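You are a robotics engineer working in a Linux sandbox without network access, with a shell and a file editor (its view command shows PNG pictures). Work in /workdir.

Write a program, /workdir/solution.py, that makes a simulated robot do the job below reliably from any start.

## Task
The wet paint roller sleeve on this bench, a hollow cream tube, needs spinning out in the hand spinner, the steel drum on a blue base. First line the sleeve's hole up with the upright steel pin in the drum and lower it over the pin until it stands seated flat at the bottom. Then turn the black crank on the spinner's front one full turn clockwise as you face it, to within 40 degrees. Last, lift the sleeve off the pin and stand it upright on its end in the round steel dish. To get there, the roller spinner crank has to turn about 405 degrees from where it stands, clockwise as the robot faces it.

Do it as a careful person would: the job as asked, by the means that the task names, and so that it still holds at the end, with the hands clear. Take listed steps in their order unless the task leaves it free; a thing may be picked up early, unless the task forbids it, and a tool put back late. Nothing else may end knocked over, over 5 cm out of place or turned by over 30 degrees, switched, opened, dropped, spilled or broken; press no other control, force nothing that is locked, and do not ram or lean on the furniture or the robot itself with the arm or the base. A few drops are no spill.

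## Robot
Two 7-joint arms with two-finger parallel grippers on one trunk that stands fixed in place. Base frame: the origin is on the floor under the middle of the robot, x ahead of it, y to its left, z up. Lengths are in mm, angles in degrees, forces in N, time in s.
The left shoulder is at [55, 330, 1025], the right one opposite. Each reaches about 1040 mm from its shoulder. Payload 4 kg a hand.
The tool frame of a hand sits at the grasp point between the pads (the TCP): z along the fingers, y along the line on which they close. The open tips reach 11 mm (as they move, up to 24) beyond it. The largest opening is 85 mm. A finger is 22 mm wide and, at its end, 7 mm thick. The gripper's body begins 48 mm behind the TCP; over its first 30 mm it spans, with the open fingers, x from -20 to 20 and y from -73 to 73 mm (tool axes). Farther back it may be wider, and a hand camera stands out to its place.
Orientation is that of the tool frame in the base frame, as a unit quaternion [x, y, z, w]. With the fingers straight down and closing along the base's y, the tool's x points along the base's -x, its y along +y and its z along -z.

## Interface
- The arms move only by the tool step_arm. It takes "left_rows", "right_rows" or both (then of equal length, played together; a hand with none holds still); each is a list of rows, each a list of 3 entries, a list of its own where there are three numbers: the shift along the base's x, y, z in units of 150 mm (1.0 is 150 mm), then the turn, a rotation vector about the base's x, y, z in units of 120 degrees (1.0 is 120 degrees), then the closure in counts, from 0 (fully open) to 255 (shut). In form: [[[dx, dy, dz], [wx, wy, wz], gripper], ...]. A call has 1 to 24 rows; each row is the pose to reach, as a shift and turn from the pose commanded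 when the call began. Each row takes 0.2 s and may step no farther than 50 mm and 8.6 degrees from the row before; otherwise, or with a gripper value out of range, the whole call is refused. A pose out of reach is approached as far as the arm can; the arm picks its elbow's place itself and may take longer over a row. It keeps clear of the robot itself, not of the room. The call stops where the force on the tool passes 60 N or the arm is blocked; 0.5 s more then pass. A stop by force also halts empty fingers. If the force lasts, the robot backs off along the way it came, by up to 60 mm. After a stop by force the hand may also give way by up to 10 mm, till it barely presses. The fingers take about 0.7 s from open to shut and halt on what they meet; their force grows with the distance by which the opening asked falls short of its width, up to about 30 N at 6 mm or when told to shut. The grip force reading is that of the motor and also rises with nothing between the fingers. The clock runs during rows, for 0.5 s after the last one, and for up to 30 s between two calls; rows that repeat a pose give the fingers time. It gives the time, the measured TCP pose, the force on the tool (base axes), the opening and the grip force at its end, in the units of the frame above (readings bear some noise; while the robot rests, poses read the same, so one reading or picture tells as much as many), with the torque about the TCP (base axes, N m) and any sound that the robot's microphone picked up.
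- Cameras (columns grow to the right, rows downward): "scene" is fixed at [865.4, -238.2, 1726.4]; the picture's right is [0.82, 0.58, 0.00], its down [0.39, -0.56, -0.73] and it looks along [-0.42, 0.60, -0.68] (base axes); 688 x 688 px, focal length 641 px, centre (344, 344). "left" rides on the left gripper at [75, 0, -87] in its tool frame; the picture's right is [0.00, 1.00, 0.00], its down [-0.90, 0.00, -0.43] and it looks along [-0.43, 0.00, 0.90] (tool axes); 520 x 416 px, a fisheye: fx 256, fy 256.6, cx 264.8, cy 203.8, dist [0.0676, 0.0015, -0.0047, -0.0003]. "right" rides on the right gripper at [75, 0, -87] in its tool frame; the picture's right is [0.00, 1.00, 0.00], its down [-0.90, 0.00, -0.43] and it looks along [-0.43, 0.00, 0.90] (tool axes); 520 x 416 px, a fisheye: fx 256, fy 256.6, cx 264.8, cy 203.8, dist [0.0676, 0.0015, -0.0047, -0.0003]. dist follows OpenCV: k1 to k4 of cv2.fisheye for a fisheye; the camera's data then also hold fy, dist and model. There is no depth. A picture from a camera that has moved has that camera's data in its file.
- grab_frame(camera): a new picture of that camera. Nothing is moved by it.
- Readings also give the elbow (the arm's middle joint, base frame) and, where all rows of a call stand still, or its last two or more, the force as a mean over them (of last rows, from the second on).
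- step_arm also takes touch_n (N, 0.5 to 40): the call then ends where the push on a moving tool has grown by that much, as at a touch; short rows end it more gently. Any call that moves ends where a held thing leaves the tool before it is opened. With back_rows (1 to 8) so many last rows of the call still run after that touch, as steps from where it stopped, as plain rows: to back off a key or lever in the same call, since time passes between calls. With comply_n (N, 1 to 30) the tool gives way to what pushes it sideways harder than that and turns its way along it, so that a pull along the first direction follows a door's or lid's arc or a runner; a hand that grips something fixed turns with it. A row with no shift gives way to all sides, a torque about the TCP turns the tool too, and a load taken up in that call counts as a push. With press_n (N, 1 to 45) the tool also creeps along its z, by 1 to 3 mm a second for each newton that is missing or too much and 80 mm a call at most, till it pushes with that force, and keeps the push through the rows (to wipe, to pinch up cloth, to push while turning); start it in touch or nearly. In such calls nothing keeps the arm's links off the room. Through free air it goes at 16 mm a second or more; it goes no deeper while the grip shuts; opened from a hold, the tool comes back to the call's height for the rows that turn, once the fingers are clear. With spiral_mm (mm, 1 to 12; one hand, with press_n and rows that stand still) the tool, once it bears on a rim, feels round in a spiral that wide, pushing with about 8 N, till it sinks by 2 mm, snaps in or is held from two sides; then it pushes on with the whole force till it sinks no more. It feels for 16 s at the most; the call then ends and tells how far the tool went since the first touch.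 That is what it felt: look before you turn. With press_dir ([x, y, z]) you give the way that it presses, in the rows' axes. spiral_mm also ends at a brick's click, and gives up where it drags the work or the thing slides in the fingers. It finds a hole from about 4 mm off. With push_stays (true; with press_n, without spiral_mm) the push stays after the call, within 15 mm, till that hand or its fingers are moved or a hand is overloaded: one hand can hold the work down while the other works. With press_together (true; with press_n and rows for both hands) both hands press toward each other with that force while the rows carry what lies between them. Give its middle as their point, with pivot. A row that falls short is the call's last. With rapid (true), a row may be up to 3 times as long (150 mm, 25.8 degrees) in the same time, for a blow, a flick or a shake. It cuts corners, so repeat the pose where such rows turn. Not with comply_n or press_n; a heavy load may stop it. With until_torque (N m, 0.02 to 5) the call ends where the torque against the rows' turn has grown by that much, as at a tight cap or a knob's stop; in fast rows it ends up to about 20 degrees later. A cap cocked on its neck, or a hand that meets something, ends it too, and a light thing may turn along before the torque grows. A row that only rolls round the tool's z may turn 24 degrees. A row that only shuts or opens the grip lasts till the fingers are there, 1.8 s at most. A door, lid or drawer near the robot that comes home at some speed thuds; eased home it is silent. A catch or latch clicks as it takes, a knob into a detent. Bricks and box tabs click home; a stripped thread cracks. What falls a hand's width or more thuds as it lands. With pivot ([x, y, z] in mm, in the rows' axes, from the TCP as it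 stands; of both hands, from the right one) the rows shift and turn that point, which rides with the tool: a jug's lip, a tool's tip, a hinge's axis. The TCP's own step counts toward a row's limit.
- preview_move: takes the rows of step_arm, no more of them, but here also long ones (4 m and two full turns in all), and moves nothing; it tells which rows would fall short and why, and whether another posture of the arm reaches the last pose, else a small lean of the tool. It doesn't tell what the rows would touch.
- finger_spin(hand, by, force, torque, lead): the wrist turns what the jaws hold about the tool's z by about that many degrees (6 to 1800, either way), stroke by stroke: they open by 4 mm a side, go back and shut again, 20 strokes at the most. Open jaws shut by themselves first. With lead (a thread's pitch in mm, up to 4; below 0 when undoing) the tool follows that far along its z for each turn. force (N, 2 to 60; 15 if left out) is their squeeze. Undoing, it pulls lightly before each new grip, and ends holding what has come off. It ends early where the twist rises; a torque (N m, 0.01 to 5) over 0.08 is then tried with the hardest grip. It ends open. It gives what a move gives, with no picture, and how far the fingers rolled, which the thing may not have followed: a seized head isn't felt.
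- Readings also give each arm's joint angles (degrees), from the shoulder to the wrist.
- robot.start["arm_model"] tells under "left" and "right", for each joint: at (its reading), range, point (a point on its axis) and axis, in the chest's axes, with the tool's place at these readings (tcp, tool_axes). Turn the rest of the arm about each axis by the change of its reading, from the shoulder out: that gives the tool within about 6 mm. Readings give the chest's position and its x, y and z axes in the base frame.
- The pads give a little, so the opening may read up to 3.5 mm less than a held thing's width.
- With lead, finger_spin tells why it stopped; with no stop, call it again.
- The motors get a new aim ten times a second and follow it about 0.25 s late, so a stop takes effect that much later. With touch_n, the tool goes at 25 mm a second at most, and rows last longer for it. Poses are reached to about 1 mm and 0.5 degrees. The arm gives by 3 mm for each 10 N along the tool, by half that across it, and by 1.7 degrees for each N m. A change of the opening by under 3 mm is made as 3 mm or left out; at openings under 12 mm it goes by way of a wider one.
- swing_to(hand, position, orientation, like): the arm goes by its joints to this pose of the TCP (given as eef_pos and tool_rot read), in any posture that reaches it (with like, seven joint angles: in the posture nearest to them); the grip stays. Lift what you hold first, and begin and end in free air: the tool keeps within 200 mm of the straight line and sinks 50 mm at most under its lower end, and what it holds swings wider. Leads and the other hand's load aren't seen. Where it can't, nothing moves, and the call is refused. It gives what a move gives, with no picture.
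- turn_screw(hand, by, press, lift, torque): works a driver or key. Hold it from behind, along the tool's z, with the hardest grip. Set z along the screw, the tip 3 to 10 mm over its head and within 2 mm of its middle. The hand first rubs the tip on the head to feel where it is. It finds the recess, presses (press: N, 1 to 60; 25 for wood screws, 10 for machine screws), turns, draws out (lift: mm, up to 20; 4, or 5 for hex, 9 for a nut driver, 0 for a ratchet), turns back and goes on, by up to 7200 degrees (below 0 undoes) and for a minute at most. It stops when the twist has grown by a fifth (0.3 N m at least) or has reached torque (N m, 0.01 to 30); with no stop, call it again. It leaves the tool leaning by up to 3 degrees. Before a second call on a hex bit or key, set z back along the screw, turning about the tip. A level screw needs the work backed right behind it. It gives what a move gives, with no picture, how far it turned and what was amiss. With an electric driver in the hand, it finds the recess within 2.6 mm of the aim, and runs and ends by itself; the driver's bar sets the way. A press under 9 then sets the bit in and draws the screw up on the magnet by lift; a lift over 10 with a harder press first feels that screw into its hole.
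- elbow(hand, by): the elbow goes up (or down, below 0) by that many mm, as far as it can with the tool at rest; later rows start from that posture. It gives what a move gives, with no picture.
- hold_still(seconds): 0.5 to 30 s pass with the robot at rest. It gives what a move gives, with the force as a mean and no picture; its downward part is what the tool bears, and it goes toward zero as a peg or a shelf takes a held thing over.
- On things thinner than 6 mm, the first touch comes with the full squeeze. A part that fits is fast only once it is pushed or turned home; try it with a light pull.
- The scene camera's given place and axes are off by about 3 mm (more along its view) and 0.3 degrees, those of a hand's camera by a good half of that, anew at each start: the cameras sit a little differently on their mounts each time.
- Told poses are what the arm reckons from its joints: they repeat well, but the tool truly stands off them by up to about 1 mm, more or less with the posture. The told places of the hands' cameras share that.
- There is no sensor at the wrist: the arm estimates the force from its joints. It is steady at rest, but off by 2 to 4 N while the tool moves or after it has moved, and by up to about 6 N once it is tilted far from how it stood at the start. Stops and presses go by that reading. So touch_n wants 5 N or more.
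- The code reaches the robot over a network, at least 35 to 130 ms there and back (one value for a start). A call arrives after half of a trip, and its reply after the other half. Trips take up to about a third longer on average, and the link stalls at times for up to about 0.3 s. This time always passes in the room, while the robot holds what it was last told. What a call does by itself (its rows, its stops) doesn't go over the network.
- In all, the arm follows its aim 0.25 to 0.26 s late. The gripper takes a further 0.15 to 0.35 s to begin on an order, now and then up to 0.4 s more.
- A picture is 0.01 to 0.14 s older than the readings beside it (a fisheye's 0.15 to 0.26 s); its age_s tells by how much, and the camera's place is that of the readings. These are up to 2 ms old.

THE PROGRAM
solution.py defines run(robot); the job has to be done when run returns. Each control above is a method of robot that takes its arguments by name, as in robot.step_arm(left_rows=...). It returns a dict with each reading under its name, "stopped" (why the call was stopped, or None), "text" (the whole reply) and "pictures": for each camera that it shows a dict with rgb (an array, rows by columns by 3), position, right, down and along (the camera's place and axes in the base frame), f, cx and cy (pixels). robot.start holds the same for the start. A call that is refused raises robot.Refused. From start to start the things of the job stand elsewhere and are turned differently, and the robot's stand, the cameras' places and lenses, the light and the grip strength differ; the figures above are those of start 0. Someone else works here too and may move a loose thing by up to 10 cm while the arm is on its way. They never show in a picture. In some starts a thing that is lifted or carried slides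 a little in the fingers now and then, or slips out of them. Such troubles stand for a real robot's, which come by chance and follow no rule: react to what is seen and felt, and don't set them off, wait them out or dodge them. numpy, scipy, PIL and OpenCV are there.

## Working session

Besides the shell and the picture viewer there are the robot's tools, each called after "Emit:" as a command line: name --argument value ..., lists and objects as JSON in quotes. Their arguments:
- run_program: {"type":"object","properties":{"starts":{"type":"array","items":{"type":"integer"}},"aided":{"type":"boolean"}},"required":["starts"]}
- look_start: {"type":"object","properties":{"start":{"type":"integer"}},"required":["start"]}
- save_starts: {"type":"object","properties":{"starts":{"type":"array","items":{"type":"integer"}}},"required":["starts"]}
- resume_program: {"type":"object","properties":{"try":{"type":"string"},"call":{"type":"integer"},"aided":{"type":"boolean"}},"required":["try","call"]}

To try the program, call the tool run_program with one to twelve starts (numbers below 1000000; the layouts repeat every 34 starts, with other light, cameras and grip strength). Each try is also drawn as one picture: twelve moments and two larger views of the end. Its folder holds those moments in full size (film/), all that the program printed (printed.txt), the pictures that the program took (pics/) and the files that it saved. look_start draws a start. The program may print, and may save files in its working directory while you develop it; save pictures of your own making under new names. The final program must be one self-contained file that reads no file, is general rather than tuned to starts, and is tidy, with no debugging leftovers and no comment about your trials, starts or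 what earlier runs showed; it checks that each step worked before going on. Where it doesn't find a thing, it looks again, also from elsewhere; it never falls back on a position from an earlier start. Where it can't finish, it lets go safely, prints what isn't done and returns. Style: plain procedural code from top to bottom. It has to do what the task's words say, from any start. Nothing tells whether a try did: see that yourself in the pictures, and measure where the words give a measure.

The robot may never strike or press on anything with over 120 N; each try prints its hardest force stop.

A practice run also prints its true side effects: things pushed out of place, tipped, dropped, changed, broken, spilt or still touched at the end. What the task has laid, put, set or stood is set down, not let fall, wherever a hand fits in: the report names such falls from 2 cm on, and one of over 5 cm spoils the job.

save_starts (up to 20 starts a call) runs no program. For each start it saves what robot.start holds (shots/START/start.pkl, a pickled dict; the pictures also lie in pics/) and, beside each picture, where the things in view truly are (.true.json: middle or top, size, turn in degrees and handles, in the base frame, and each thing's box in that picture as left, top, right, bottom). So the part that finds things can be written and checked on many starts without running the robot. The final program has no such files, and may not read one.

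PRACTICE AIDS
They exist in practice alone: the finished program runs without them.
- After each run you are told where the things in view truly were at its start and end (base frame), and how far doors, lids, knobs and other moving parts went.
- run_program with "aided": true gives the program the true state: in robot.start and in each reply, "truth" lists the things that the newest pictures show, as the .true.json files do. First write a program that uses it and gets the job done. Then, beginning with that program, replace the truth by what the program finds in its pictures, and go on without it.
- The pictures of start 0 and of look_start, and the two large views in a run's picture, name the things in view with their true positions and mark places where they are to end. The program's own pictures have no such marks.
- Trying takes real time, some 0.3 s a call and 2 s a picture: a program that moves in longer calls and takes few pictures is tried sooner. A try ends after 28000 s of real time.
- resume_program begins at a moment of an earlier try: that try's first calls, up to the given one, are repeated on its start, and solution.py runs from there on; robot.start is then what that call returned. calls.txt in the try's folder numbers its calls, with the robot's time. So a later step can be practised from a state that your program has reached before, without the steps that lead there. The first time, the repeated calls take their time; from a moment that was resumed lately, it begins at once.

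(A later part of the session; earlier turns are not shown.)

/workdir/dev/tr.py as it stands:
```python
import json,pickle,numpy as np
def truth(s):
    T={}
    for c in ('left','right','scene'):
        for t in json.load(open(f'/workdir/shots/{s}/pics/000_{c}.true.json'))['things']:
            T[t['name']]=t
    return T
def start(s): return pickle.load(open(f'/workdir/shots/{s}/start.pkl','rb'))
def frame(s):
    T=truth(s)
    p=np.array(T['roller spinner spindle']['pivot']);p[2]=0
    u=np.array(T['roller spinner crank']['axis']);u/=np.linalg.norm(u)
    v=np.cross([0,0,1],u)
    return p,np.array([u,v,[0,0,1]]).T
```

```bash
cd /workdir/dev && cat p2_vision.py
```

```text
# ---------------------------------------------------------------- seeing

def lens_curve(picture, angle):
    return angle * np.polyval(np.r_[picture['dist'][::-1], 1], angle ** 2)


def project(picture, points):
    """Pixel columns and rows of base-frame points; what lies behind the camera falls outside the picture."""
    d = points - picture['position']
    x, y, z = d @ picture['right'], d @ picture['down'], d @ picture['along']
    scale = 1 / np.maximum(z, 0.1)
    if picture.get('model') == 'fisheye':
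        r = np.hypot(x, y) + 1e-9
        angle = np.arctan2(r, z)
        scale = np.where(angle < 1.1, lens_curve(picture, angle) / r, 1e3)
    return picture['cx'] - 0.5 + picture['f'] * scale * x, picture['cy'] - 0.5 + picture['fy'] * scale * y


def sight_range(job, picture):
    """How far each pixel sees before an arm, the held sleeve or a machine is in the way."""
    rows, columns = picture['rgb'].shape[:2]
    x, y = np.meshgrid((np.arange(2, columns, 4) - picture['cx']) / picture['f'],
                       (np.arange(2, rows, 4) - picture['cy']) / picture['fy'])
    z = np.ones_like(x)
    if picture.get('model') == 'fisheye':
        angles, r = np.linspace(0, 1.5, 100), np.hypot(x, y) + 1e-9
        z = r / np.tan(np.interp(r, lens_curve(picture, angles), angles))
    rays = unit(np.dstack([x, y, z]) @ np.array([picture['right'], picture['down'], picture['along']]) + 1e-9)
    ranges = np.full(x.shape, 1e4)
    balls = [arm_balls(arm_now(job, hand), job['now'][hand + '_gripper_width']) for hand in HANDS]
    if job['held'] is not None:
        top, foot = held_ends(job)
        balls.append(np.c_[np.linspace(top, foot, 12), [SLEEVE_R + 2] * 12])
    for ball in np.vstack(balls):
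        to = ball[:3] - picture['position']
        far = np.linalg.norm(to)
        if far > ball[3] + 20:
            ranges = np.where(rays @ to > np.sqrt(far ** 2 - ball[3] ** 2), np.minimum(ranges, far), ranges)
    if job['origin'] is not None:
        eye, rays = to_bench(job, picture['position']), rays @ bench_axes(job['yaw'])
        for box in MACHINES:
            a, b = (box[:3] - eye) / rays, (box[3:] - eye) / rays
            enter, leave = np.minimum(a, b).max(2), np.maximum(a, b).min(2)
            ranges = np.where((enter > 0) & (enter < leave), np.minimum(ranges, enter + 15), ranges)
        for height in np.linspace(CRANK_Z, DRUM_Z, 8):
            far = (height - eye[2]) / rays[..., 2]
            hit = (far > 0) & (np.linalg.norm(eye[:2] + far[..., None] * rays[..., :2], axis=2) < DRUM_R + 6)
            ranges = np.where(hit, np.minimum(ranges, far + 15), ranges)
    return cv2.resize(ranges.astype(np.float32), (columns, rows), interpolation=cv2.INTER_NEAREST)


def prepare(job, camera, picture):
    """The picture with sharp and softened maps of its edges' directions, which hardly depend on the light."""
    picture = {'fy': picture['f'], **picture}
    if camera == job['hand']:
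        picture['position'] = picture['position'] + tool_frame(job, camera)[1] @ job['mount']
    elif camera == 'scene':
        picture['position'] = picture['position'] + job['scene_shift']
    image = np.log(cv2.GaussianBlur(np.asarray(picture['rgb'], np.float32), (0, 0), 1.0) + 100)
    gx, gy = cv2.Scharr(image, -1, 1, 0) / 32, cv2.Scharr(image, -1, 0, 1) / 32
    size = np.sqrt((gx * gx + gy * gy).mean(2)) + 1e-6
    crest = np.maximum(size - 0.9 * cv2.GaussianBlur(size, (0, 0), 3.0), 0)
    sharp = np.dstack([(gx * gx - gy * gy).mean(2) / size, 2 * (gx * gy).mean(2) / size, gx.mean(2), gy.mean(2)])
    sharp *= (crest / (crest + 0.004) / size)[..., None]
    return dict(picture, sharp=sharp, soft=cv2.GaussianBlur(sharp, (0, 0), 2.0), shade=image,
                range=sight_range(job, picture))


def unmasked(picture):
    return dict(picture, range=np.full_like(picture['range'], 1e4))


def sample(field, u, v):
    return cv2.remap(field, u.astype(np.float32), v.astype(np.float32), cv2.INTER_LINEAR)


def edge_match(picture, lines, field, inside=0):
    """For each polyline, how much of it runs along an edge and how much of it is in view.

    With inside, the inner side of a ring has to be the lighter (1) or the darker (-1) one."""
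    u, v = project(picture, lines)
    du, dv = np.diff(u), np.diff(v)
    u, v, length = u[:, 1:] - du / 2, v[:, 1:] - dv / 2, np.hypot(du, dv) + 1e-6
    nx, ny = dv / length, -du / length
    edges = sample(picture[field], u, v)
    if inside:
        match = inside * (edges[..., 2] * nx + edges[..., 3] * ny)
    else:
        match = edges[..., 0] * (nx * nx - ny * ny) + edges[..., 1] * 2 * nx * ny
    in_view = sample(picture['range'], u.round(), v.round()) > np.linalg.norm(lines[:, 1:] - picture['position'], axis=2)
    weight = in_view * np.minimum(length / 2.5, 1)
    return np.array([(match * weight).mean(1), weight.mean(1)])


def at_height(xy, z):
    return np.c_[xy[:, :2], np.broadcast_to(z, len(xy))]


def ring(centres, radius, count, first=(1, 0, 0), second=(0, 1, 0), span=180):
    a = np.radians(np.linspace(-span, span, count + 1))[:, None]
    first, second = np.asarray(first)[..., None, :], np.asarray(second)[..., None, :]
    return centres[:, None] + radius * (np.cos(a) * first + np.sin(a) * second)


def stroke(a, b, count=16):
    return np.linspace(a, b, count + 1, axis=1)


def facing_axes(picture, a, b):
    """Across each axis from a to b: the way to the camera, the way square to that, and the camera's distance."""
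    axis = unit(b - a)
    side = np.cross(picture['position'] - a + 1e-6, axis)
    return unit(np.cross(axis, side)), unit(side), np.linalg.norm(side, axis=1, keepdims=True)


def flank_match(picture, a, b, radius, field):
    """Edge match of the two straight sides of the cylinders from a to b."""
    front, side, far = facing_axes(picture, a, b)
    share = np.minimum(radius / far, 1)
    shifts = [radius * (share * front + s * np.sqrt(1 - share ** 2) * side) for s in (-1, 1)]
    return sum(edge_match(picture, stroke(a + s, b + s), field) for s in shifts) * (share[:, 0] < 0.8) / 2


def best_fit(match, pictures, low, high, step, keep=6):
    """The parameters between low and high that match the pictures best, and their score (0 to 1)."""
    def score(parameters, field):
        hits, in_view = sum(match(picture, parameters, field) for picture in pictures)
        return hits / (in_view + 0.25)

    grid = np.stack(np.meshgrid(*[np.arange(a, b + s / 2, s) for a, b, s in zip(low, high, step)], indexing='ij'), -1)
    flat = grid.reshape(-1, len(step))
    values = np.concatenate([score(part, 'soft') for part in np.array_split(flat, len(flat) // 2000 + 1)])
    peaks = np.flatnonzero(values == maximum_filter(values.reshape(grid.shape[:-1]), 3).ravel())
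    best = flat[peaks[np.argsort(-values[peaks])[:keep]]]
    around = np.stack(np.meshgrid(*[[0, -s, s] for s in step]), -1).reshape(-1, len(step))
    for size, field in [(0.5, 'soft')] * 2 + [(s, 'sharp') for s in (0.4, 0.25, 0.25, 0.12, 0.12, 0.06, 0.03)]:
        trials = best[:, None] + size * around
        values = score(trials.reshape(-1, len(step)), field).reshape(len(best), -1)
        best = trials[np.arange(len(best)), values.argmax(1)]
    return best[values.max(1).argmax()], values.max()


def pin_match(picture, xy, field):
    """Match of the bright chamfer round the pin's top."""
    tops = at_height(xy, PIN_Z)
    return (edge_match(picture, ring(tops, 13, 24), field, 1) + edge_match(picture, ring(tops, 9.6, 20), field, -1)) / 2


def rim_match(xy, picture, lifts, field):
    """Match of the two edges of the drum's rim, if that seemed higher than it is by these lifts."""
    centres = at_height(np.broadcast_to(xy, (len(lifts), 2)), DRUM_Z + lifts[:, 0])
    inner, outer = (edge_match(picture, ring(centres, r, 48), field) for r in (DRUM_R - 4, DRUM_R))
    return (2 * inner + outer) / 3


def drum_match(picture, xy, field):
    rim = rim_match(xy, picture, 0 * xy, field)
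    seat = edge_match(picture, ring(at_height(xy, SEAT_Z), 35, 24), field, 1)
    pin = edge_match(picture, ring(at_height(xy, PIN_Z), 13, 20), field, 1)
    wall = flank_match(picture, at_height(xy, CRANK_Z), at_height(xy, DRUM_Z), DRUM_R, field)
    return (3 * rim + seat + pin + wall) / 6


def base_match(origin, picture, yaws, field):
    """Match of the spinner's plate and the bench's edges, for each way in which they may be turned."""
    c, s = np.cos(np.radians(yaws[:, 0])), np.sin(np.radians(yaws[:, 0]))
    total = 0
    for outline in OUTLINES:
        corners = [at_height(origin[:2] + np.c_[c * u - s * v, s * u + c * v], z) for u, v, z in outline]
        total = total + sum(edge_match(picture, stroke(a, b, 24), field) for a, b in zip(corners, corners[1:]))
    return total / 4


def sleeve_match(picture, a, b, field):
    """Match of sleeves with their ends at a and b."""
    a_nearer = ((a - b) * (picture['position'] - (a + b) / 2)).sum(1, keepdims=True) > 0
    near, far = np.where(a_nearer, a, b), np.where(a_nearer, b, a)
    front, side, _ = facing_axes(picture, near, far)
    face_on = np.clip(4 * (unit(near - far) * unit(picture['position'] - near)).sum(1) - 0.4, 0, 1)
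    hole = edge_match(picture, ring(near, HOLE_R, 24, front, side), field, -1)
    back = edge_match(picture, ring(near, SLEEVE_R, 12, -front, -side, 90), field)
    arcs = [edge_match(picture, ring(end, SLEEVE_R, 12, front, side, 80), field) for end in (near, far)]
    flanks = flank_match(picture, near, far, SLEEVE_R, field)
    return (face_on * (3 * hole + back) + arcs[0] + arcs[1] * (flanks[1] > 0) + 3 * flanks) / 8


def standing_match(picture, tops, field):
    return sleeve_match(picture, tops, tops - SLEEVE_LEN * UP, field)


def dish_match(picture, xy, field):
    rim, floor = at_height(xy, DISH_Z), at_height(xy, DISH_FLOOR_Z - 4)
    front, side, _ = facing_axes(picture, rim, floor)
    return (2 * edge_match(picture, ring(rim, DISH_R, 48), field)
            + edge_match(picture, ring(floor, 64, 24, -front, -side, 105), field)) / 3


def crank_match(job, picture, angles, field):
    """Match of the crank's handle and arm at these angles."""
    root, tip, elbow = (crank_point(job, angles[:, 0], u) for u in (-143, -207, -134))
    hub = crank_point(job, angles[:, 0], -134, 12)
    front, side, _ = facing_axes(picture, tip, root)
    end = edge_match(picture, ring(tip, 11, 12, front, side), field)
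    return (4 * flank_match(picture, root, tip, 11, field) + flank_match(picture, hub, elbow, 6, field) + end) / 6


def crank_point(job, angle, u, radius=CRANK_R):
    """A point of the crank; the angle grows clockwise from three o'clock."""
    a = np.radians(angle)
    return to_base(job, np.stack([u + 0 * a, -radius * np.cos(a), CRANK_Z - radius * np.sin(a)], -1))


def see_held(job, picture):
    """Top and foot of the gripped sleeve, or None if it is gone. The camera looks down its hole, which the grip makes oval."""
    pictures, axes = [unmasked(picture)], bench_axes(pose_now(job, job['hand'])[3])
    eye, (top, foot) = picture['position'], held_ends(job)
    squash = job['now'][job['hand'] + '_gripper_width'] / 55.5

    def foot_match(picture, guesses, field):
        feet = foot + guesses[:, :3] @ axes.T
        return edge_match(picture, ring(feet, HOLE_R + 0.6, 32, axes[:, 0], axes[:, 1] * guesses[:, 3:]), field, 1)

    far, far_score = best_fit(foot_match, pictures, [-45, -10, -30, squash], [45, 10, 10, squash], [2.5, 2.5, 20, 0.03])
    sight = foot + axes @ far[:3] - eye
    oval = axes[:, 0], axes[:, 1] * ((3 * far[3] + squash) / 4 if far_score > 0.65 else squash)

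    def ends(shifts):
        tops = top + shifts @ axes.T
        return tops, eye + sight * (tops[:, 2:] - SLEEVE_LEN - eye[2]) / sight[2]

    def whole_match(picture, shifts, field):
        tops, feet = ends(shifts)
        total = (edge_match(picture, ring(tops, HOLE_R, 40, *oval), field, -1)
                 + edge_match(picture, ring(tops, SLEEVE_R, 40, *oval), field)
                 + edge_match(picture, ring(feet, HOLE_R + 0.6, 24, *oval), field, 1)) / 3
        total[0] -= 0.003 * np.minimum(np.linalg.norm(shifts, axis=1), 15)
        return total

    slid, score = best_fit(whole_match, pictures, [-15, -4.5, -39], [15, 4.5, 30], [1.5, 1.5, 3], 12)
    dbg(job, 'held', slid, score, far, far_score)
    if score < 0.33:
        return None
    return np.vstack(ends(slid[None])) if far_score > 0.42 else np.array([top, foot]) + axes @ slid
```

```bash
cd /workdir/dev && cat p3_job.py p8_debug.py
```

```text
# ---------------------------------------------------------------- finding the things

OPEN, SOFT_GRIP, FIRM_GRIP, CRANK_GRIP = 30, 125, 150, 201
HOVER, DEPTH = 60.0, 25.0
TURNS = range(-60, 121, 15)
BENCH_AREA = ([-255, -160], [395, 400])


def look(job, *cameras):
    job['now'].update(job['robot'].hold_still(seconds=0.5))
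    pictures = []
    for camera in cameras:
        job['now'].update(job['robot'].grab_frame(camera=camera))
        pictures.append(prepare(job, camera, job['now']['pictures'][camera]))
        dbg_picture(job, camera)
    return pictures


def park(job, hand):
    """Takes a hand from the middle to its own side."""
    side, here = 1 if hand == 'left' else -1, pose_now(job, hand)
    if here[1] * side < 245:
        move(job, hand, [make_pose([min(here[0], 330), here[1] + 60 * side, here[2]], here[3], 0),
                         make_pose([290, 250 * side, here[2]], here[3], 0)])


def find_spinner(job):
    """Roughly where the spinner stands and how the bench is turned."""
    cameras = ('scene',) + HANDS
    pictures = [prepare(job, camera, job['now']['pictures'][camera]) for camera in cameras]
    for aside in HANDS + (None,):
        for picture in pictures:
            xy, drum_score = best_fit(drum_match, [picture], [200, -900], [1100, 900], [6, 6], 12)
            yaw, base_score = best_fit(partial(base_match, xy), pictures, [azimuth(xy) - 90], [azimuth(xy) + 90], [1])
            if drum_score > 0.3 and base_score > 0.14:
                job['origin'], job['yaw'] = np.r_[xy, 0], yaw[0]
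                dbg(job, 'spinner', drum_score, base_score)
                return True
        if aside:
            park(job, aside)
            pictures = look(job, *cameras)
    return False


def survey(job):
    """Finds the spinner, then measures its pin from two sides, which also shows how far the cameras are off."""
    if not find_spinner(job):
        return False
    hand = job['hand'] = 'left' if job['origin'][1] > 0 else 'right'
    park(job, HANDS[hand == 'left'])
    grip(job, OPEN)
    for height in (1225, 1255, 1195):
        spot = job['origin'] + height * UP
        poses = swing(job, [((80 - apart) / 10 + abs(turn - 90) / 60,
                             [(make_pose(spot, job['yaw'] + a, 41), 75, ()) for a in (turn - apart, turn)])
                            for turn in TURNS for apart in (80, 60, 40)])
        pictures, equations, places = [], [], []
        for pose in poses or []:
            move(job, hand, [pose])
            picture, = look(job, hand)
            xy = best_fit(drum_match, [picture], spot[:2] - 30, spot[:2] + 30, [3, 3])[0]
            xy, score = best_fit(pin_match, [picture], xy - 3, xy + 3, [1.5, 1.5])
            lift, rim_score = best_fit(partial(rim_match, xy), [picture], [-8], [8], [2])
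            dbg(job, 'pin', score, rim_score, lift)
            if score > 0.28:
                pictures.append((picture, tool_frame(job, hand)[1]))
                equations.append(np.c_[np.eye(3)[:, :2], -tool_frame(job, hand)[1]])
                places.append(np.r_[xy, lift])
        if len(places) == 2:
            break
    else:
        return False
    fit = np.linalg.lstsq(np.vstack(equations + [0.2 * np.eye(5)[2:]]), np.r_[np.ravel(places), 0, 0, 0], rcond=None)[0]
    job['origin'], job['mount'] = np.r_[fit[:2], 0], fit[2:]
    scene, = look(job, 'scene')
    xy, score = best_fit(drum_match, [scene], fit[:2] - 21, fit[:2] + 21, [3, 3])
    if score > 0.3:
        job['scene_shift'] = job['origin'] - np.r_[xy, 0]
    pictures = [dict(picture, position=picture['position'] + axes @ job['mount']) for picture, axes in pictures]
    job['yaw'] = best_fit(partial(base_match, job['origin']), pictures, [job['yaw'] - 2], [job['yaw'] + 2], [0.5])[0][0]
    job['pictures'] = pictures + [dict(scene, position=scene['position'] + job['scene_shift'])]
    dbg(job, 'survey', job['mount'], job['scene_shift'], score)
    see_dish(job, job['pictures'])
    return True


def see_dish(job, pictures, least=0.39):
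    """Notes where the dish stands, if the pictures show it well enough."""
    def match(picture, places, field):
        return dish_match(picture, to_base(job, at_height(places, 0)), field)

    place, score = best_fit(match, pictures, *BENCH_AREA, [5, 5], 10)
    if score > least:
        job['dish'] = to_base(job, [*place, 0])
    dbg(job, 'dish', place, score)
    return score > least


def see_sleeve(job, pictures):
    """Notes where the sleeve is, if the pictures show it: on the pin or standing on the bench."""
    def match(picture, places, field):
        return standing_match(picture, to_base(job, places), field)

    seated, standing = SEAT_Z + SLEEVE_LEN, BENCH_Z + SLEEVE_LEN
    fits = [best_fit(match, pictures, [-6, -6, seated], [6, 6, seated], [3, 3, 3]),
            best_fit(match, pictures, BENCH_AREA[0] + [standing], BENCH_AREA[1] + [standing], [4, 4, 8], 10)]
    top, score = max(fits, key=lambda fit: fit[1])
    if score > 0.44:
        job['sleeve'] = to_base(job, [top, top - SLEEVE_LEN * UP])
    dbg(job, 'sleeve', top, [f[1] for f in fits])
    return score > 0.44


def search(job, see):
    """Looks for a thing from where the hand is, then from other places over the bench."""
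    if see(job, look(job, job['hand'], 'scene')):
        return True
    for spot in ([-20, 190, 1200], [-170, 150, 1200], [120, 170, 1180], [-20, -90, 1240]):
        options = [(abs(turn - 15) / 30, [(make_pose(to_base(job, spot), job['yaw'] + turn, 41), 75, ())]) for turn in TURNS]
        if swing(job, options) and see(job, look(job, job['hand'], 'scene')):
            return True
    return False


def see_top(job, top):
    """From right above: the top of the sleeve that should stand at about this place, or None."""
    job['pictures'] = look(job, job['hand'])
    step = np.linalg.norm(job['pictures'][0]['position'] - top) / 70
    top, score = best_fit(standing_match, job['pictures'], top - [16, 16, 16], top + [16, 16, 16], [step, step, 3 * step])
    dbg(job, 'top', top, score)
    return top if score > 0.25 else None


def on_pin(job):
    top = to_bench(job, job['sleeve'][0])
    return np.linalg.norm(top[:2]) < 12 and abs(top[2] - SEAT_Z - SLEEVE_LEN) < 8


def in_dish(job):
    top, foot = job['sleeve']
    return np.linalg.norm((foot - job['dish'])[:2]) < 38 and (top - foot)[2] > 0.99 * SLEEVE_LEN


# ---------------------------------------------------------------- handling the sleeve

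def grip(job, closure):
    play(job, job['hand'], [pose_now(job, job['hand'])] * 2, closure, origin=pose_now(job, job['hand']))


def rise(job, z, step=20):
    return move(job, job['hand'], [raised(pose_now(job, job['hand']), z)], step)


def let_go(job):
    """Opens the fingers and takes the hand straight up, clear of what it held."""
    if job['held'] is not None:
        job['sleeve'], job['held'] = held_ends(job), None
    grip(job, OPEN)
    rise(job, pose_now(job, job['hand'])[2] + HOVER + DEPTH)


def note_held(job, ends):
    p, axes = tool_frame(job, job['hand'])
    job['held'] = (ends - p) @ axes


def still_held(job):
    """Looks how the sleeve sits in the fingers now. If it has slipped out, the fingers open."""
    job['pictures'] = look(job, job['hand'])
    ends = see_held(job, job['pictures'][0])
    squeeze = job['now'][job['hand'] + '_gripper_force']
    if ends is not None and squeeze > 0.7:
        note_held(job, ends)
    elif squeeze < 1.5:
        job['held'] = None
        dbg(job, 'LOST')
        grip(job, OPEN)
    return job['held'] is not None


def pick_up(job):
    """Takes the standing sleeve by its top, so softly that its hole stays wider than the pin, and lifts it clear."""
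    hand, top = job['hand'], job['sleeve'][0]
    foot_z = PIN_Z + 20 if on_pin(job) else top[2] - SLEEVE_LEN + 80
    heights = ((top[2] + HOVER, 75, ()), (top[2] - DEPTH, 75, ('sleeve',)), (foot_z + SLEEVE_LEN - DEPTH, 50, ('sleeve',)))
    poses = swing(job, [(abs(tilt - 41) / 5, [(make_pose([*top[:2], z], job['yaw'] + turn, tilt), opening, near)
                                              for z, opening, near in heights])
                        for turn in TURNS for tilt in (41, 35, 48)])
    if poses is None:
        return False
    top = see_top(job, top)
    if top is None:
        return False
    pose = make_pose(top - DEPTH * UP, *poses[0][3:])
    move(job, hand, [raised(pose, top[2] + 35)], 15)
    touched = move(job, hand, [pose], 10, touch_n=9)
    top = None if touched else see_top(job, top)
    if top is None or np.linalg.norm((top - pose[:3])[:2]) > 8:
        rise(job, poses[0][2])
        return False
    move(job, hand, [make_pose(top - DEPTH * UP, *pose[3:])])
    grip(job, SOFT_GRIP)
    job['sleeve'] = np.array([top, top - SLEEVE_LEN * UP])
    note_held(job, job['sleeve'])
    for _ in range(5):
        rise(job, pose_now(job, hand)[2] + foot_z - held_ends(job)[1, 2])
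        if not still_held(job):
            return False
        if held_ends(job)[1, 2] > foot_z - 6:
            break
    return True


def standing_pose(job, foot, turn):
    """The pose at which the held sleeve hangs upright with its foot at this point."""
    down = job['held'][1] - job['held'][0]
    pose = make_pose(foot, turn, np.degrees(np.arctan2(-down[0], down[2])))
    pose[:3] -= tool_axes(pose) @ job['held'][1]
    return pose


def carry(job, place, over_z, down_z):
    """Carries the sleeve until its foot hangs at over_z above the place, by a way on which it can go on to down_z."""
    hand = job['hand']
    for _ in range(6):
        poses = plan_carry(job, hand, [(0, [(standing_pose(job, place + over_z * UP, job['yaw'] + turn), 50, ()),
                                            (standing_pose(job, place + down_z * UP, job['yaw'] + turn), 75, ('sleeve',))])
                                       for turn in range(-120, 151, 15)])
        dbg(job, 'carry', poses and (job['dbg'], wrap(poses[-1][3] - job['yaw'])))
        if poses is None:
            return False
        stopped = move(job, hand, poses[:-1], 30, 6, short=False)
        if not still_held(job):
            return False
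        if not stopped:
            return True
    return False


def lower(job, place, z):
    """Lowers the sleeve gently onto a floor at the height z, or until it touches; gives its foot's height."""
    hand = job['hand']
    move(job, hand, [raised(standing_pose(job, place, pose_now(job, hand)[3]), z + SLEEVE_LEN - DEPTH - 9)], 10, touch_n=7)
    dbg(job, 'lowered', held_ends(job)[1, 2])
    return held_ends(job)[1, 2]


def line_up(job):
    """Brings the far end of the sleeve's hole right over the pin, which the camera sees through it."""
    hand, pin = job['hand'], job['origin']
    for _ in range(3):
        xy, score = best_fit(pin_match, [unmasked(job['pictures'][0])], pin[:2] - 3, pin[:2] + 3, [1.5, 1.5])
        aim = np.r_[xy, 0] if score > 0.36 else pin
        top, foot = held_ends(job)
        dbg(job, 'lineup', score, (xy - pin[:2]), (foot - aim)[:2], (top - foot)[:2])
        if np.linalg.norm((foot - aim)[:2]) < 1.3 and np.linalg.norm((top - foot)[:2]) < 4:
            break
        if foot[2] < PIN_Z + 8:
            rise(job, pose_now(job, hand)[2] + PIN_Z + 14 - foot[2])
        move(job, hand, [standing_pose(job, aim + (PIN_Z + 14) * UP, pose_now(job, hand)[3])], 5, 2)
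        if not still_held(job):
            return None
    return aim


def slide_onto_pin(job):
    hand = job['hand']
    for _ in range(6):
        aim = line_up(job)
        if aim is None:
            return False
        for _ in range(4):
            foot_z = lower(job, aim, SEAT_Z)
            if not SEAT_Z + 6 < foot_z < PIN_Z - 20:
                break
        if foot_z < SEAT_Z + 15:
            let_go(job)
            return True
        rise(job, pose_now(job, hand)[2] + PIN_Z + 16 - foot_z)
        if not still_held(job):
            return False
    return False


def confirm_standing(job):
    top = see_top(job, job['sleeve'][0])
    if top is not None:
        job['sleeve'] = np.array([top, top - SLEEVE_LEN * UP])
    return top is not None


def put_back(job):
    """Stands the held sleeve where it was picked up."""
    place, z = job['sleeve'][1] * [1, 1, 0], job['sleeve'][1, 2]
    if carry(job, place, z + 50, z):
        lower(job, place, z)
        let_go(job)


# ---------------------------------------------------------------- the steps of the job

def put_on_pin(job):
    known = see_sleeve(job, job['pictures'])
    for _ in range(10):
        if not known and not search(job, see_sleeve):
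            return False
        if on_pin(job):
            return True
        known = (pick_up(job) and carry(job, job['origin'], PIN_Z + 20, SEAT_Z) and slide_onto_pin(job)
                 and confirm_standing(job))
        if job['held'] is not None:
            put_back(job)
    return False


def see_crank(job, about, within):
    pictures = look(job, job['hand'], 'scene')
    angle, score = best_fit(partial(crank_match, job), pictures, [about - within], [about + within], [2])
    dbg(job, 'crank', angle, score)
    see_dish(job, pictures)
    return angle[0] if score > 0.3 else None


def crank_pose(job, angle, turn, tilt):
    """The pose that holds the crank's handle: above its middle on the upper way, where the fingers could slide off."""
    above = np.interp((angle + 5) % 360, [0, 73, 180, 253], [11, -3, -3, 11])
    return make_pose(crank_point(job, angle, -188) + above * UP, turn, tilt)


def turn_crank(job):
    hand, angle, goal = job['hand'], -45.0, None
    for _ in range(6):
        poses = swing(job, [(0, [(raised(crank_pose(job, angle, job['yaw'] + turn, tilt), 1108), 75, ())]
                             + [(crank_pose(job, angle + a, job['yaw'] + turn, tilt), 22, ('crank',)) for a in range(0, 361, 30)])
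                            for turn, tilt in ((0, 41), (0, 30), (0, 20), (0, 12), (180, 0), (180, -15))])
        if poses is None:
            return False
        turn, tilt = poses[0][3:]
        angle = see_crank(job, angle, 180)
        if angle is None:
            return False
        goal = angle + 399 if goal is None else goal
        move(job, hand, [raised(crank_pose(job, angle, turn, tilt), 1108), crank_pose(job, angle, turn, tilt)], 20)
        play(job, hand, [crank_pose(job, angle, turn, tilt)] * 2, CRANK_GRIP)
        while angle < goal and job['now'][hand + '_gripper_force'] > 2:
            angles = np.linspace(angle, min(angle + 135, goal), 16)
            path = [crank_pose(job, a, turn, tilt) for a in angles]
            if play(job, hand, path[1:], origin=path[0]):
                break
            angle = angles[-1]
            dbg(job, 'cranking', angle)
        grip(job, OPEN)
        rise(job, 1108)
        angle = see_crank(job, angle, 180)
        if angle is None:
            return False
        if abs(angle - goal) < 20:
            return True
    return False


def put_in_dish(job):
    known = True
    for _ in range(10):
        if not known and not search(job, see_sleeve):
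            return False
        if job['dish'] is None and not search(job, see_dish):
            return False
        known = False
        if not pick_up(job):
            continue
        grip(job, FIRM_GRIP)
        see_dish(job, job['pictures'] + look(job, 'scene'))
        for _ in range(5):
            dish = job['dish']
            if not carry(job, dish, DISH_Z + 40, DISH_FLOOR_Z):
                break
            see_dish(job, job['pictures'] + look(job, 'scene'))
            if np.linalg.norm(job['dish'] - dish) > 8:
                continue
            lower(job, dish, DISH_FLOOR_Z)
            if not still_held(job):
                break
            if abs(held_ends(job)[1, 2] - DISH_FLOOR_Z) < 11:
                let_go(job)
                known = confirm_standing(job)
                see_dish(job, job['pictures'] + look(job, 'scene'))
                if known and in_dish(job):
                    rise(job, 1220)
                    return True
                break
            rise(job, pose_now(job, job['hand'])[2] + 70)
        if job['held'] is not None:
            return False
    return False


def run(robot):
    job = new_job(robot)
    steps = [(survey, 'finding the spinner'), (put_on_pin, 'seating the sleeve on the pin'),
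             (turn_crank, 'turning the crank'), (put_in_dish, 'standing the sleeve in the dish')]
    for index, (step, _) in enumerate(steps):
        if not step(job):
            print('Not done: ' + ', '.join(name for _, name in steps[index:]) + '.')
            return
    print('Done.')


import pickle, time, sys, contextlib, traceback
LOG = []
TRUTH = {}
def fmt(x):
    if isinstance(x, (float, np.floating)): return '%.2f' % x if abs(x) < 1 else '%.1f' % x
    if isinstance(x, np.ndarray): return '[' + ' '.join('%.1f' % v for v in x.ravel()) + ']'
    if isinstance(x, (list, tuple)): return '(' + ' '.join(map(fmt, x)) + ')'
    return str(x)

def dbg(job, tag, *a):
    n, h = job['now'], job['hand']
    for t in n.get('truth', []): TRUTH[t['name']] = t
    S, e = TRUTH.get('wet roller sleeve'), []
    if tag == 'top': top = a[0]; a = (to_bench(job, top),) + a[1:]
    if S:
        if tag in ('spinner', 'survey'): e = [(job['origin'] - TRUTH['roller spinner spindle']['pivot'])[:2], wrap(job['yaw'] - azimuth(TRUTH['roller spinner crank']['axis']))]
        if tag == 'dish' and 'steel parts dish' in TRUTH: e = [a[0] - to_bench(job, TRUTH['steel parts dish']['centre'])[:2]]
        if tag == 'top': e = [top - 90 * UP - S['centre']]
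        if tag in ('sleeve', 'LOST', 'lowered'): e = [to_bench(job, S['centre']), S['tilt']]
        if tag in ('crank', 'cranking'): e = [TRUTH['roller spinner crank']['now']]
    if tag in ('held', 'cranking', 'stop'): a += ('w', n[h + '_gripper_width'], n[h + '_gripper_force'])
    if tag in ('cranking', 'lowered'): a += ('F', np.array(n[h + '_wrist_force']))
    print('%.0f' % n['t'], tag, *map(fmt, a), *(['| true', *map(fmt, e)] if e else []))

def dbg_picture(job, camera):
    f = sys._getframe(2)
    LOG.append((f.f_code.co_name, camera, job['now']['pictures'][camera], {k: v for k, v in job['now'].items() if k not in ('pictures', 'text', 'arm_model')},
                {k: job.get(k) for k in ('held', 'sleeve', 'dish', 'origin', 'yaw', 'mount', 'scene_shift', 'hand')}))

_run = run
def run(robot):
    with open('out.txt', 'w') as f, contextlib.redirect_stdout(f):
        try: _run(robot)
        except Exception: print('CRASH', traceback.format_exc())
    pickle.dump(LOG, open('log.pkl', 'wb'))
    L = open('out.txt').read().splitlines()
    print(L[-1], 'lost', sum('LOST' in l for l in L))
```

```bash
cd /workdir && ls runs/012_start10 runs/012_start10/pics; cat dev/p9_exp.py; cat runs/012_start10/printed.txt | head -40; cat dev/lib.py dev/show.py; cat runs/011_start10/out.txt
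```

```text
runs/012_start10:
calls.txt
film
film.png
pics
printed.txt
solution.py

runs/012_start10/pics:
055_scene.json
055_scene.png
056_right.json
056_right.png

def run(robot):
    np.set_printoptions(suppress=True, precision=1, linewidth=200)
    print(sorted(robot.start.keys()))
    job = {'robot': robot, 'now': dict(robot.start), 'origin': np.array([296., -663, 0]), 'yaw': -45.54, 'grip': {'right': 201}}
    hand = 'right'
    A = np.linspace(-41.7, 93.3, 16)
    for angles in (A, [93.3, 93.3, 93.3], [93.3, 100], [100, 109], [109, 118], [118, 127]):
        path = [crank_pose(job, a, job['yaw'] + 180, 0) for a in angles]
        play(job, hand, path[1:], origin=path[0]); n = job['now']
        T = {t['name']: t for t in n.get('truth', [])}
        print(n['t'], n['stopped'], to_bench(job, path[-1][:3]), to_bench(job, n['right_eef_pos']), np.array(n['right_wrist_force']) @ bench_axes(job['yaw']), n['right_torque'], n['right_joint angles'], T.get('roller spinner crank', {}).get('now'))
        if angles is A: robot.grab_frame(camera='scene'); robot.grab_frame(camera='right'); print(n['text'][:400])
['arm_model', 'chest axes', 'chest position', 'left_eef_pos', 'left_elbow', 'left_gripper_force', 'left_gripper_width', 'left_joint angles', 'left_tool_rot', 'left_torque', 'left_wrist_force', 'pictures', "right joints allow a turn about the tool's z of", 'right_eef_pos', 'right_elbow', 'right_gripper_force', 'right_gripper_width', 'right_joint angles', 'right_tool_rot', 'right_torque', 'right_wrist_force', 'stopped', 't', 'text', 'truth']
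69.6 None [-188.     3.5  912.1] [-186.9  -12.   912.8] [ -2.9 -34.2  -1. ] [1.11, -1.56, -0.67] [3.3, 41.9, 114.0, 135.7, -41.3, 72.2, -92.9] 80.4
t: 69.6
left_eef_pos: [289.6, 248.4, 1212.3]
left_tool_rot: [-0.001, 1.0, 0.0, 0.0]
left_wrist_force: [1.6, 3.1, 0.9]
left_torque: [-0.33, 0.3, -0.27]
left_gripper_width: 85.3
left_gripper_force: 0.1
left_joint angles: [34.1, -8.7, 11.8, 83.8, 1.8, 104.8, 157.9]
left_elbow: [10.8, 370.1, 1441.0]
right_eef_pos: [156.5, -538.0, 912.8]
right_tool_rot: [0.4, 0.916, 0.017, 0.014]
right_wrist_force: [-2
70.7 None [-188.     3.5  912.1] [-186.9  -12.   912.8] [ -2.9 -34.5  -0.9] [1.21, -1.54, -0.7] [3.3, 41.9, 114.0, 135.7, -41.3, 72.2, -92.9] 80.5
71.5 None [-188.    10.4  912.9] [-185.9    4.   916.5] [ -1.  -13.2   8. ] [-0.27, -0.87, -0.06] [9.5, 43.7, 118.3, 136.8, -41.4, 72.8, -93.8] 95.8
72.2 None [-188.    19.5  915.3] [-186.3   17.2  917.9] [ 1.4 -3.1  7. ] [-0.14, 0.09, 0.17] [12.5, 46.0, 119.1, 136.3, -40.8, 74.8, -96.3] 108.9
73.0 None [-188.    28.2  919. ] [-186.5   25.7  919.7] [ 3.3 -3.9  3.1] [-0.18, -0.01, 0.17] [14.5, 46.7, 120.4, 136.3, -40.6, 76.0, -97.4] 117.9
73.7 None [-188.    36.1  924.1] [-186.7   34.2  924.2] [ 1.7 -5.   0.5] [-0.04, -0.21, 0.12] [16.4, 47.3, 121.8, 135.9, -40.1, 77.7, -98.9] 127.4
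from tr import *
import time,sys,glob
from functools import partial
exec(''.join(open('/workdir/dev/'+f).read() for f in ('p1_motion.py','p2_vision.py','p3_job.py','p8_debug.py')))
np.set_printoptions(suppress=True,precision=1,linewidth=200)
class Rb: pass
def job_for(s,known=True):
    r=Rb();r.start=start(s);job=new_job(r)
    if known:
        p,R=frame(s);job['origin']=p;job['yaw']=azimuth(R[:,0])
    return job
def entries(pat,tags=None):
    for d in sorted(glob.glob(f'/workdir/runs/{pat}/log.pkl')):
        s=int(d.split('start')[1].split('/')[0]);job=job_for(s%34);T={}
        for i,e in enumerate(pickle.load(open(d,'rb'))):
            tag,c,p,n=e[:4]
            for t in n.get('truth',[]): T[t['name']]=t
            if tags and tag not in tags: continue
            job['now'].update(n);job['hand']='left' if job['origin'][1]>0 else 'right'
            if len(e)>4: job.update(e[4])
            yield '%s#%d'%(d.split('/')[3].replace('_start',':'),i),tag,c,job,p,T
import sys,pickle,cv2,numpy as np,glob
ims=[]
for a in sys.argv[1:]:
    if a[0].isdigit():
        r,s=a.split(':');L=pickle.load(open(f'/workdir/runs/{int(r):03d}_start{s}/log.pkl','rb'));continue
    sc=a.endswith('@');a=a.rstrip('@')
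    for i,(tag,c,p,n,*_) in enumerate(L):
        if (tag==a and (c=='scene')==sc) or a=='#%d'%i:
            im=p['rgb'][:,:,::-1].copy()
            if c=='scene': im=cv2.copyMakeBorder(cv2.resize(im,(416,416),interpolation=cv2.INTER_AREA),0,0,0,104,0)
            cv2.putText(im,'%d %s'%(i,tag),(5,20),0,0.6,(0,255,255),2);ims.append(im)
while len(ims)%3: ims.append(ims[0]*0)
cv2.imwrite('/workdir/dev/v.jpg',np.vstack([np.hstack(ims[i:i+3]) for i in range(0,len(ims),3)]))
0 spinner 0.57 0.33 | true [-1.3 -2.2] -0.19
6 swing ((2.3 99 65 1) -20.0 41.0)
12 pin 0.49 0.44 [-0.9]
16 pin 0.51 0.43 [0.1]
17 survey [0.4 -0.5 -0.2] [0.5 1.5 0.0] 0.52 | true [-0.3 -0.6] -0.54
17 dish [-148.4 217.7] 0.59 | true [1.6 -1.5]
17 sleeve [137.2 224.4 1058.5] (0.08 0.78) | true [137.0 224.7 970.0] 0
17 swing ((2.1 41 35 1) 15.0 41.0)
25 top [137.0 223.4 1059.7] 0.63 | true [-1.0 -0.9 -0.3]
30 top [136.8 223.4 1060.1] 0.56 | true [-1.0 -0.8 0.1]
35 held [1.2 0.0 -1.1] 0.66 [0.7 -0.6 2.4 0.8] 0.76 w 46.0 6.2
35 carry ((1.1 28 10) -60.0)
42 held [-0.5 0.5 -2.4] 0.62 [0.8 2.9 0.6 0.8] 0.75 w 46.0 6.7
42 lineup 0.48 [-0.4 -0.5] [2.9 0.2] [-0.3 0.6]
44 held [0.0 0.0 0.0] 0.62 [0.1 -0.1 3.6 0.8] 0.74 w 46.0 6.5
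44 lineup 0.50 [-0.3 -0.4] [0.2 -0.9] [-1.7 0.9]
51 stop row 16 (right hand): the force on the tool change w 46.3 7.6
51 lowered 1001.7 F [0.7 1.0 0.3] | true [-0.2 -0.8 1092.0] 0
55 top [-0.0 -0.3 1183.9] 0.67 | true [-0.6 -0.8 1.9]
55 swing ((21.1 10 37 2) -180.0 0.00)
62 crank [-41.7] 0.49 | true -44.3
62 dish [-148.2 218.3] 0.57 | true [1.9 -0.9]
70 cranking 93.3 w 21.6 11.3 F [-27.1 -21.5 -1.3] | true 80.1
71 stop row 4 (right hand): the held thing left the tool; w 21.3 8.7
77 crank [118.1] 0.55 | true 120.6
77 dish [-148.8 218.8] 0.60 | true [1.3 -0.3]
77 swing ((24.4 8 44 2) -180.0 0.00)
91 crank [118.2] 0.55 | true 120.6
91 dish [-147.7 218.4] 0.60 | true [2.4 -0.7]
99 cranking 253.2 w 21.6 10.1 F [2.2 1.7 -2.4] | true 250.8
103 cranking 357.3 w 21.3 9.7 F [1.4 -2.2 0.7] | true 351.3
108 crank [356.4] 0.46 | true 351.3
108 dish [-148.1 218.7] 0.56 | true [1.9 -0.5]
108 swing ((7.2 33 25 1) -15.0 41.0)
117 top [0.2 0.1 1184.1] 0.65 | true [-0.1 -0.6 2.1]
122 top [0.2 0.5 1182.1] 0.57 | true [0.2 -0.4 0.1]
128 held [0.9 0.1 -1.8] 0.59 [0.4 0.5 -0.2 0.8] 0.74 w 46.0 6.3
132 dish [-147.3 219.1] 0.47 | true [2.7 -0.1]
132 carry ((1.4 25 0) -15.0)
137 held [0.2 0.0 -0.1] 0.61 [-0.1 -0.5 9.8 0.7] 0.76 w 41.1 14.1
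138 dish [-147.7 217.4] 0.49 | true [2.4 -1.8]
142 stop row 8 (right hand): the force on the tool changed w 41.1 14.3
142 lowered 893.7 F [-1.2 -1.0 2.6] | true [-147.2 220.6 984.0] 0
143 held [0.3 0.1 -1.2] 0.63 [0.2 -0.5 -1.8 0.7] 0.73 w 41.1 14.4
148 top [-146.9 218.5 1075.4] 0.66 | true [-0.2 -0.7 1.4]
149 dish [-149.3 217.8] 0.48 | true [0.7 -1.4]
Done.
```

```bash
cd /workdir && python3 -c "
import cv2,numpy as np
a=cv2.imread('runs/012_start10/pics/055_scene.png');b=cv2.imread('runs/012_start10/pics/056_right.png')
b=cv2.resize(b,(860,688))
cv2.imwrite('dev/v.jpg',np.hstack([a,b]))"; ls runs/012_start10/film
```

```text
00_0s.png
01_6s.png
02_11s.png
03_24s.png
04_29s.png
05_35s.png
06_41s.png
07_51s.png
08_59s.png
09_70s.png
10_70s.png
11_74s.png
```

View /workdir/dev/v.jpg

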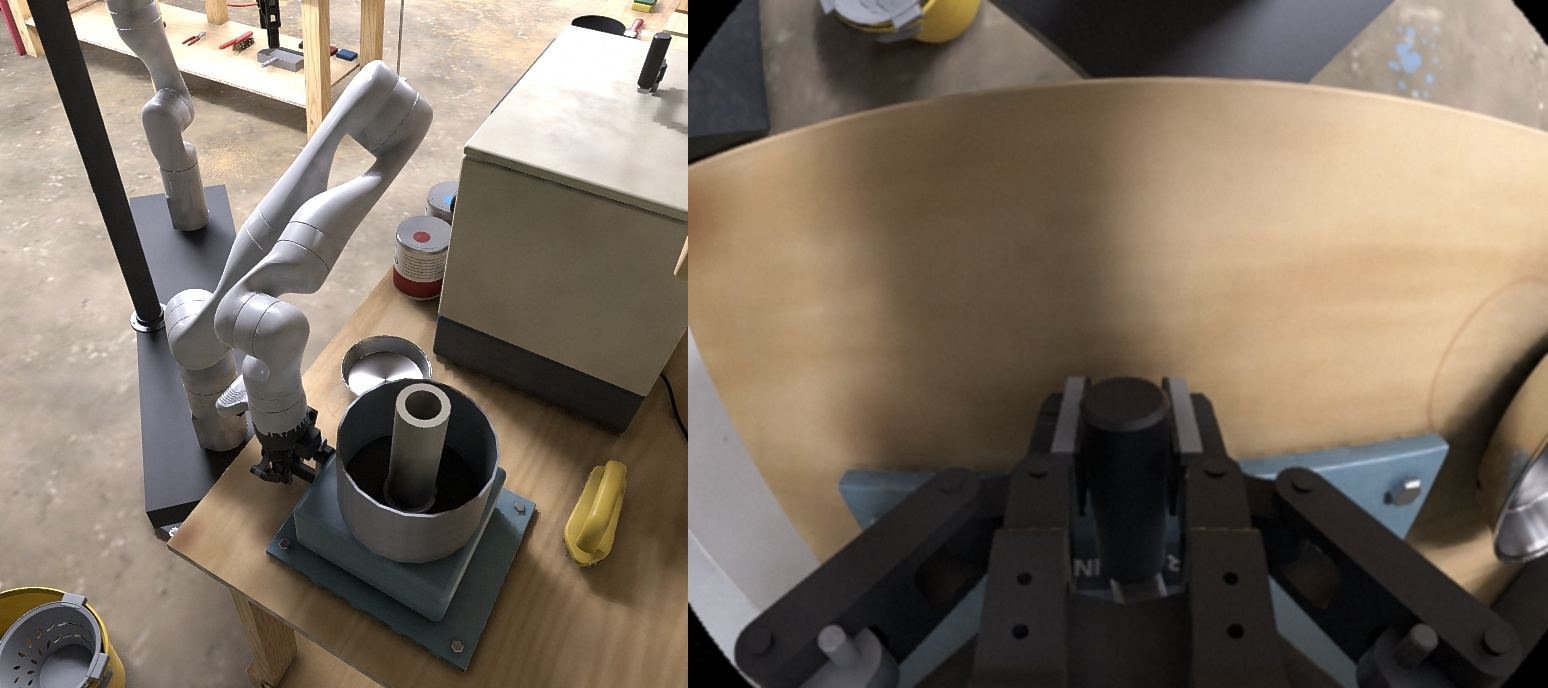

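```bash
cd /workdir && for d in runs/01[01]_start* runs/009_start*; do echo $d $(grep -B1 -m1 " crank " $d/out.txt | head -1) ; grep cranking $d/out.txt | head -3; done 2>/dev/null
```

```text
runs/010_start2 62 swing ((18.3 10 26 1) -180.0 -15.0)
83 cranking 90.9 w 21.3 7.9 F [3.2 -0.1 0.4] | true 90.6
86 cranking 225.9 w 21.7 8.5 F [2.8 -2.6 -1.8] | true 225.4
runs/010_start3 65 swing ((19.5 10 29 1) -180.0 -15.0)
79 cranking 91.9 w 21.1 11.8 F [-2.6 -3.9 -2.2] | true 92.3
83 cranking 226.9 w 21.7 13.5 F [-0.3 0.6 -2.7] | true 224.3
86 cranking 355.9 w 21.1 11.8 F [0.2 -3.2 2.1] | true 348.5
runs/010_start4 56 swing ((10.5 11 45 1) 0.00 30.0)
70 cranking 91.6 w 21.6 17.4 F [0.6 -2.7 -0.6] | true 90.6
74 cranking 226.6 w 21.6 21.5 F [-3.5 5.5 -0.5] | true 221.9
78 cranking 355.6 w 21.2 16.6 F [-0.5 0.9 0.2] | true 349.6
runs/011_start10 55 swing ((21.1 10 37 2) -180.0 0.00)
70 cranking 93.3 w 21.6 11.3 F [-27.1 -21.5 -1.3] | true 80.1
99 cranking 253.2 w 21.6 10.1 F [2.2 1.7 -2.4] | true 250.8
103 cranking 357.3 w 21.3 9.7 F [1.4 -2.2 0.7] | true 351.3
runs/011_start11 87 swing ((10.8 11 41 1) 0.00 30.0)
102 cranking 90.0 w 21.5 11.1 F [2.4 -5.6 0.9] | true 88.9
105 cranking 225.0 w 21.5 11.5 F [-0.9 2.5 -1.1] | true 222.7
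109 cranking 354.0 w 21.5 11.5 F [3.2 0.2 3.3] | true 350.4
runs/011_start12 56 swing ((10.4 12 39 2) 0.00 41.0)
74 cranking 91.1 w 21.6 17.9 F [4.6 -1.7 2.5] | true 89.9
78 cranking 226.1 w 21.6 19.9 F [-5.3 -0.2 1.3] | true 222.4
82 cranking 355.1 w 21.6 18.1 F [1.6 1.4 4.2] | true 350.2
runs/011_start13 60 swing ((11.7 10 42 1) 0.00 20.0)
72 cranking 91.9 w 21.1 15.6 F [-4.0 -2.1 0.3] | true 93.0
76 cranking 226.9 w 21.6 16.8 F [-4.2 0.8 -6.6] | true 224.3
80 cranking 355.9 w 21.1 15.1 F [-3.6 -3.7 1.8] | true 349.0
runs/011_start15 55 swing ((15.4 10 44 1) -180.0 -15.0)
73 cranking 93.4 w 21.1 13.7 F [6.2 -1.0 -1.1] | true 94.0
77 cranking 228.4 w 21.5 16.3 F [3.0 -0.9 -3.8] | true 226.7
82 cranking 357.4 w 21.5 16.0 F [3.9 0.6 3.3] | true 352.2
runs/011_start16 65 swing ((10.9 12 32 1) 0.00 41.0)
78 cranking 92.5 w 21.6 9.4 F [4.3 -0.7 1.0] | true 92.0
81 cranking 227.5 w 22.0 10.3 F [2.3 -0.4 -1.3] | true 226.1
85 cranking 356.5 w 21.6 10.0 F [1.8 1.9 5.4] | true 351.6
runs/011_start17 85 swing ((9.4 12 45 2) 0.00 41.0)
102 cranking 89.7 w 21.6 10.8 F [6.0 -2.2 0.4] | true 88.5
106 cranking 224.7 w 21.6 11.8 F [-0.3 -3.0 -4.5] | true 224.9
110 cranking 353.7 w 21.6 13.2 F [3.3 1.3 1.4] | true 352.7
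runs/011_start3 59 swing ((15.4 10 44 2) -180.0 -15.0)
76 cranking 92.8 w 21.1 12.1 F [-2.7 -1.0 -1.2] | true 94.7
79 cranking 227.8 w 21.7 12.8 F [-0.4 -1.7 -8.5] | true 225.6
83 cranking 356.8 w 21.1 12.3 F [0.0 -4.7 1.0] | true 349.4
runs/011_start5 53 swing ((14.0 10 44 1) -180.0 -15.0)
70 cranking 93.4 w 21.1 17.0 F [-2.7 -2.9 -0.7] | true 93.0
74 cranking 228.4 w 21.8 19.9 F [-0.5 2.4 0.9] | true 226.4
78 cranking 357.4 w 21.8 18.7 F [1.0 -2.5 4.7] | true 353.4
runs/011_start6 56 swing ((15.7 10 44 2) -180.0 -15.0)
73 cranking 90.7 w 21.2 11.8 F [0.2 -2.5 1.8] | true 90.3
76 cranking 225.7 w 21.5 13.0 F [3.5 3.7 -0.6] | true 223.9
80 cranking 354.7 w 21.2 12.7 F [1.9 2.2 2.9] | true 351.1
runs/011_start7
runs/011_start9 58 swing ((10.7 11 42 1) 0.00 30.0)
73 cranking 92.3 w 21.7 7.4 F [-0.7 -1.5 2.2] | true 93.1
76 cranking 227.3 w 21.7 8.7 F [-2.1 1.0 1.1] | true 225.5
80 cranking 356.3 w 21.7 8.2 F [4.2 -0.7 1.3] | true 350.5
runs/009_start0
runs/009_start1
runs/009_start14
runs/009_start18
runs/009_start21
runs/009_start27
runs/009_start7
runs/009_start8
```

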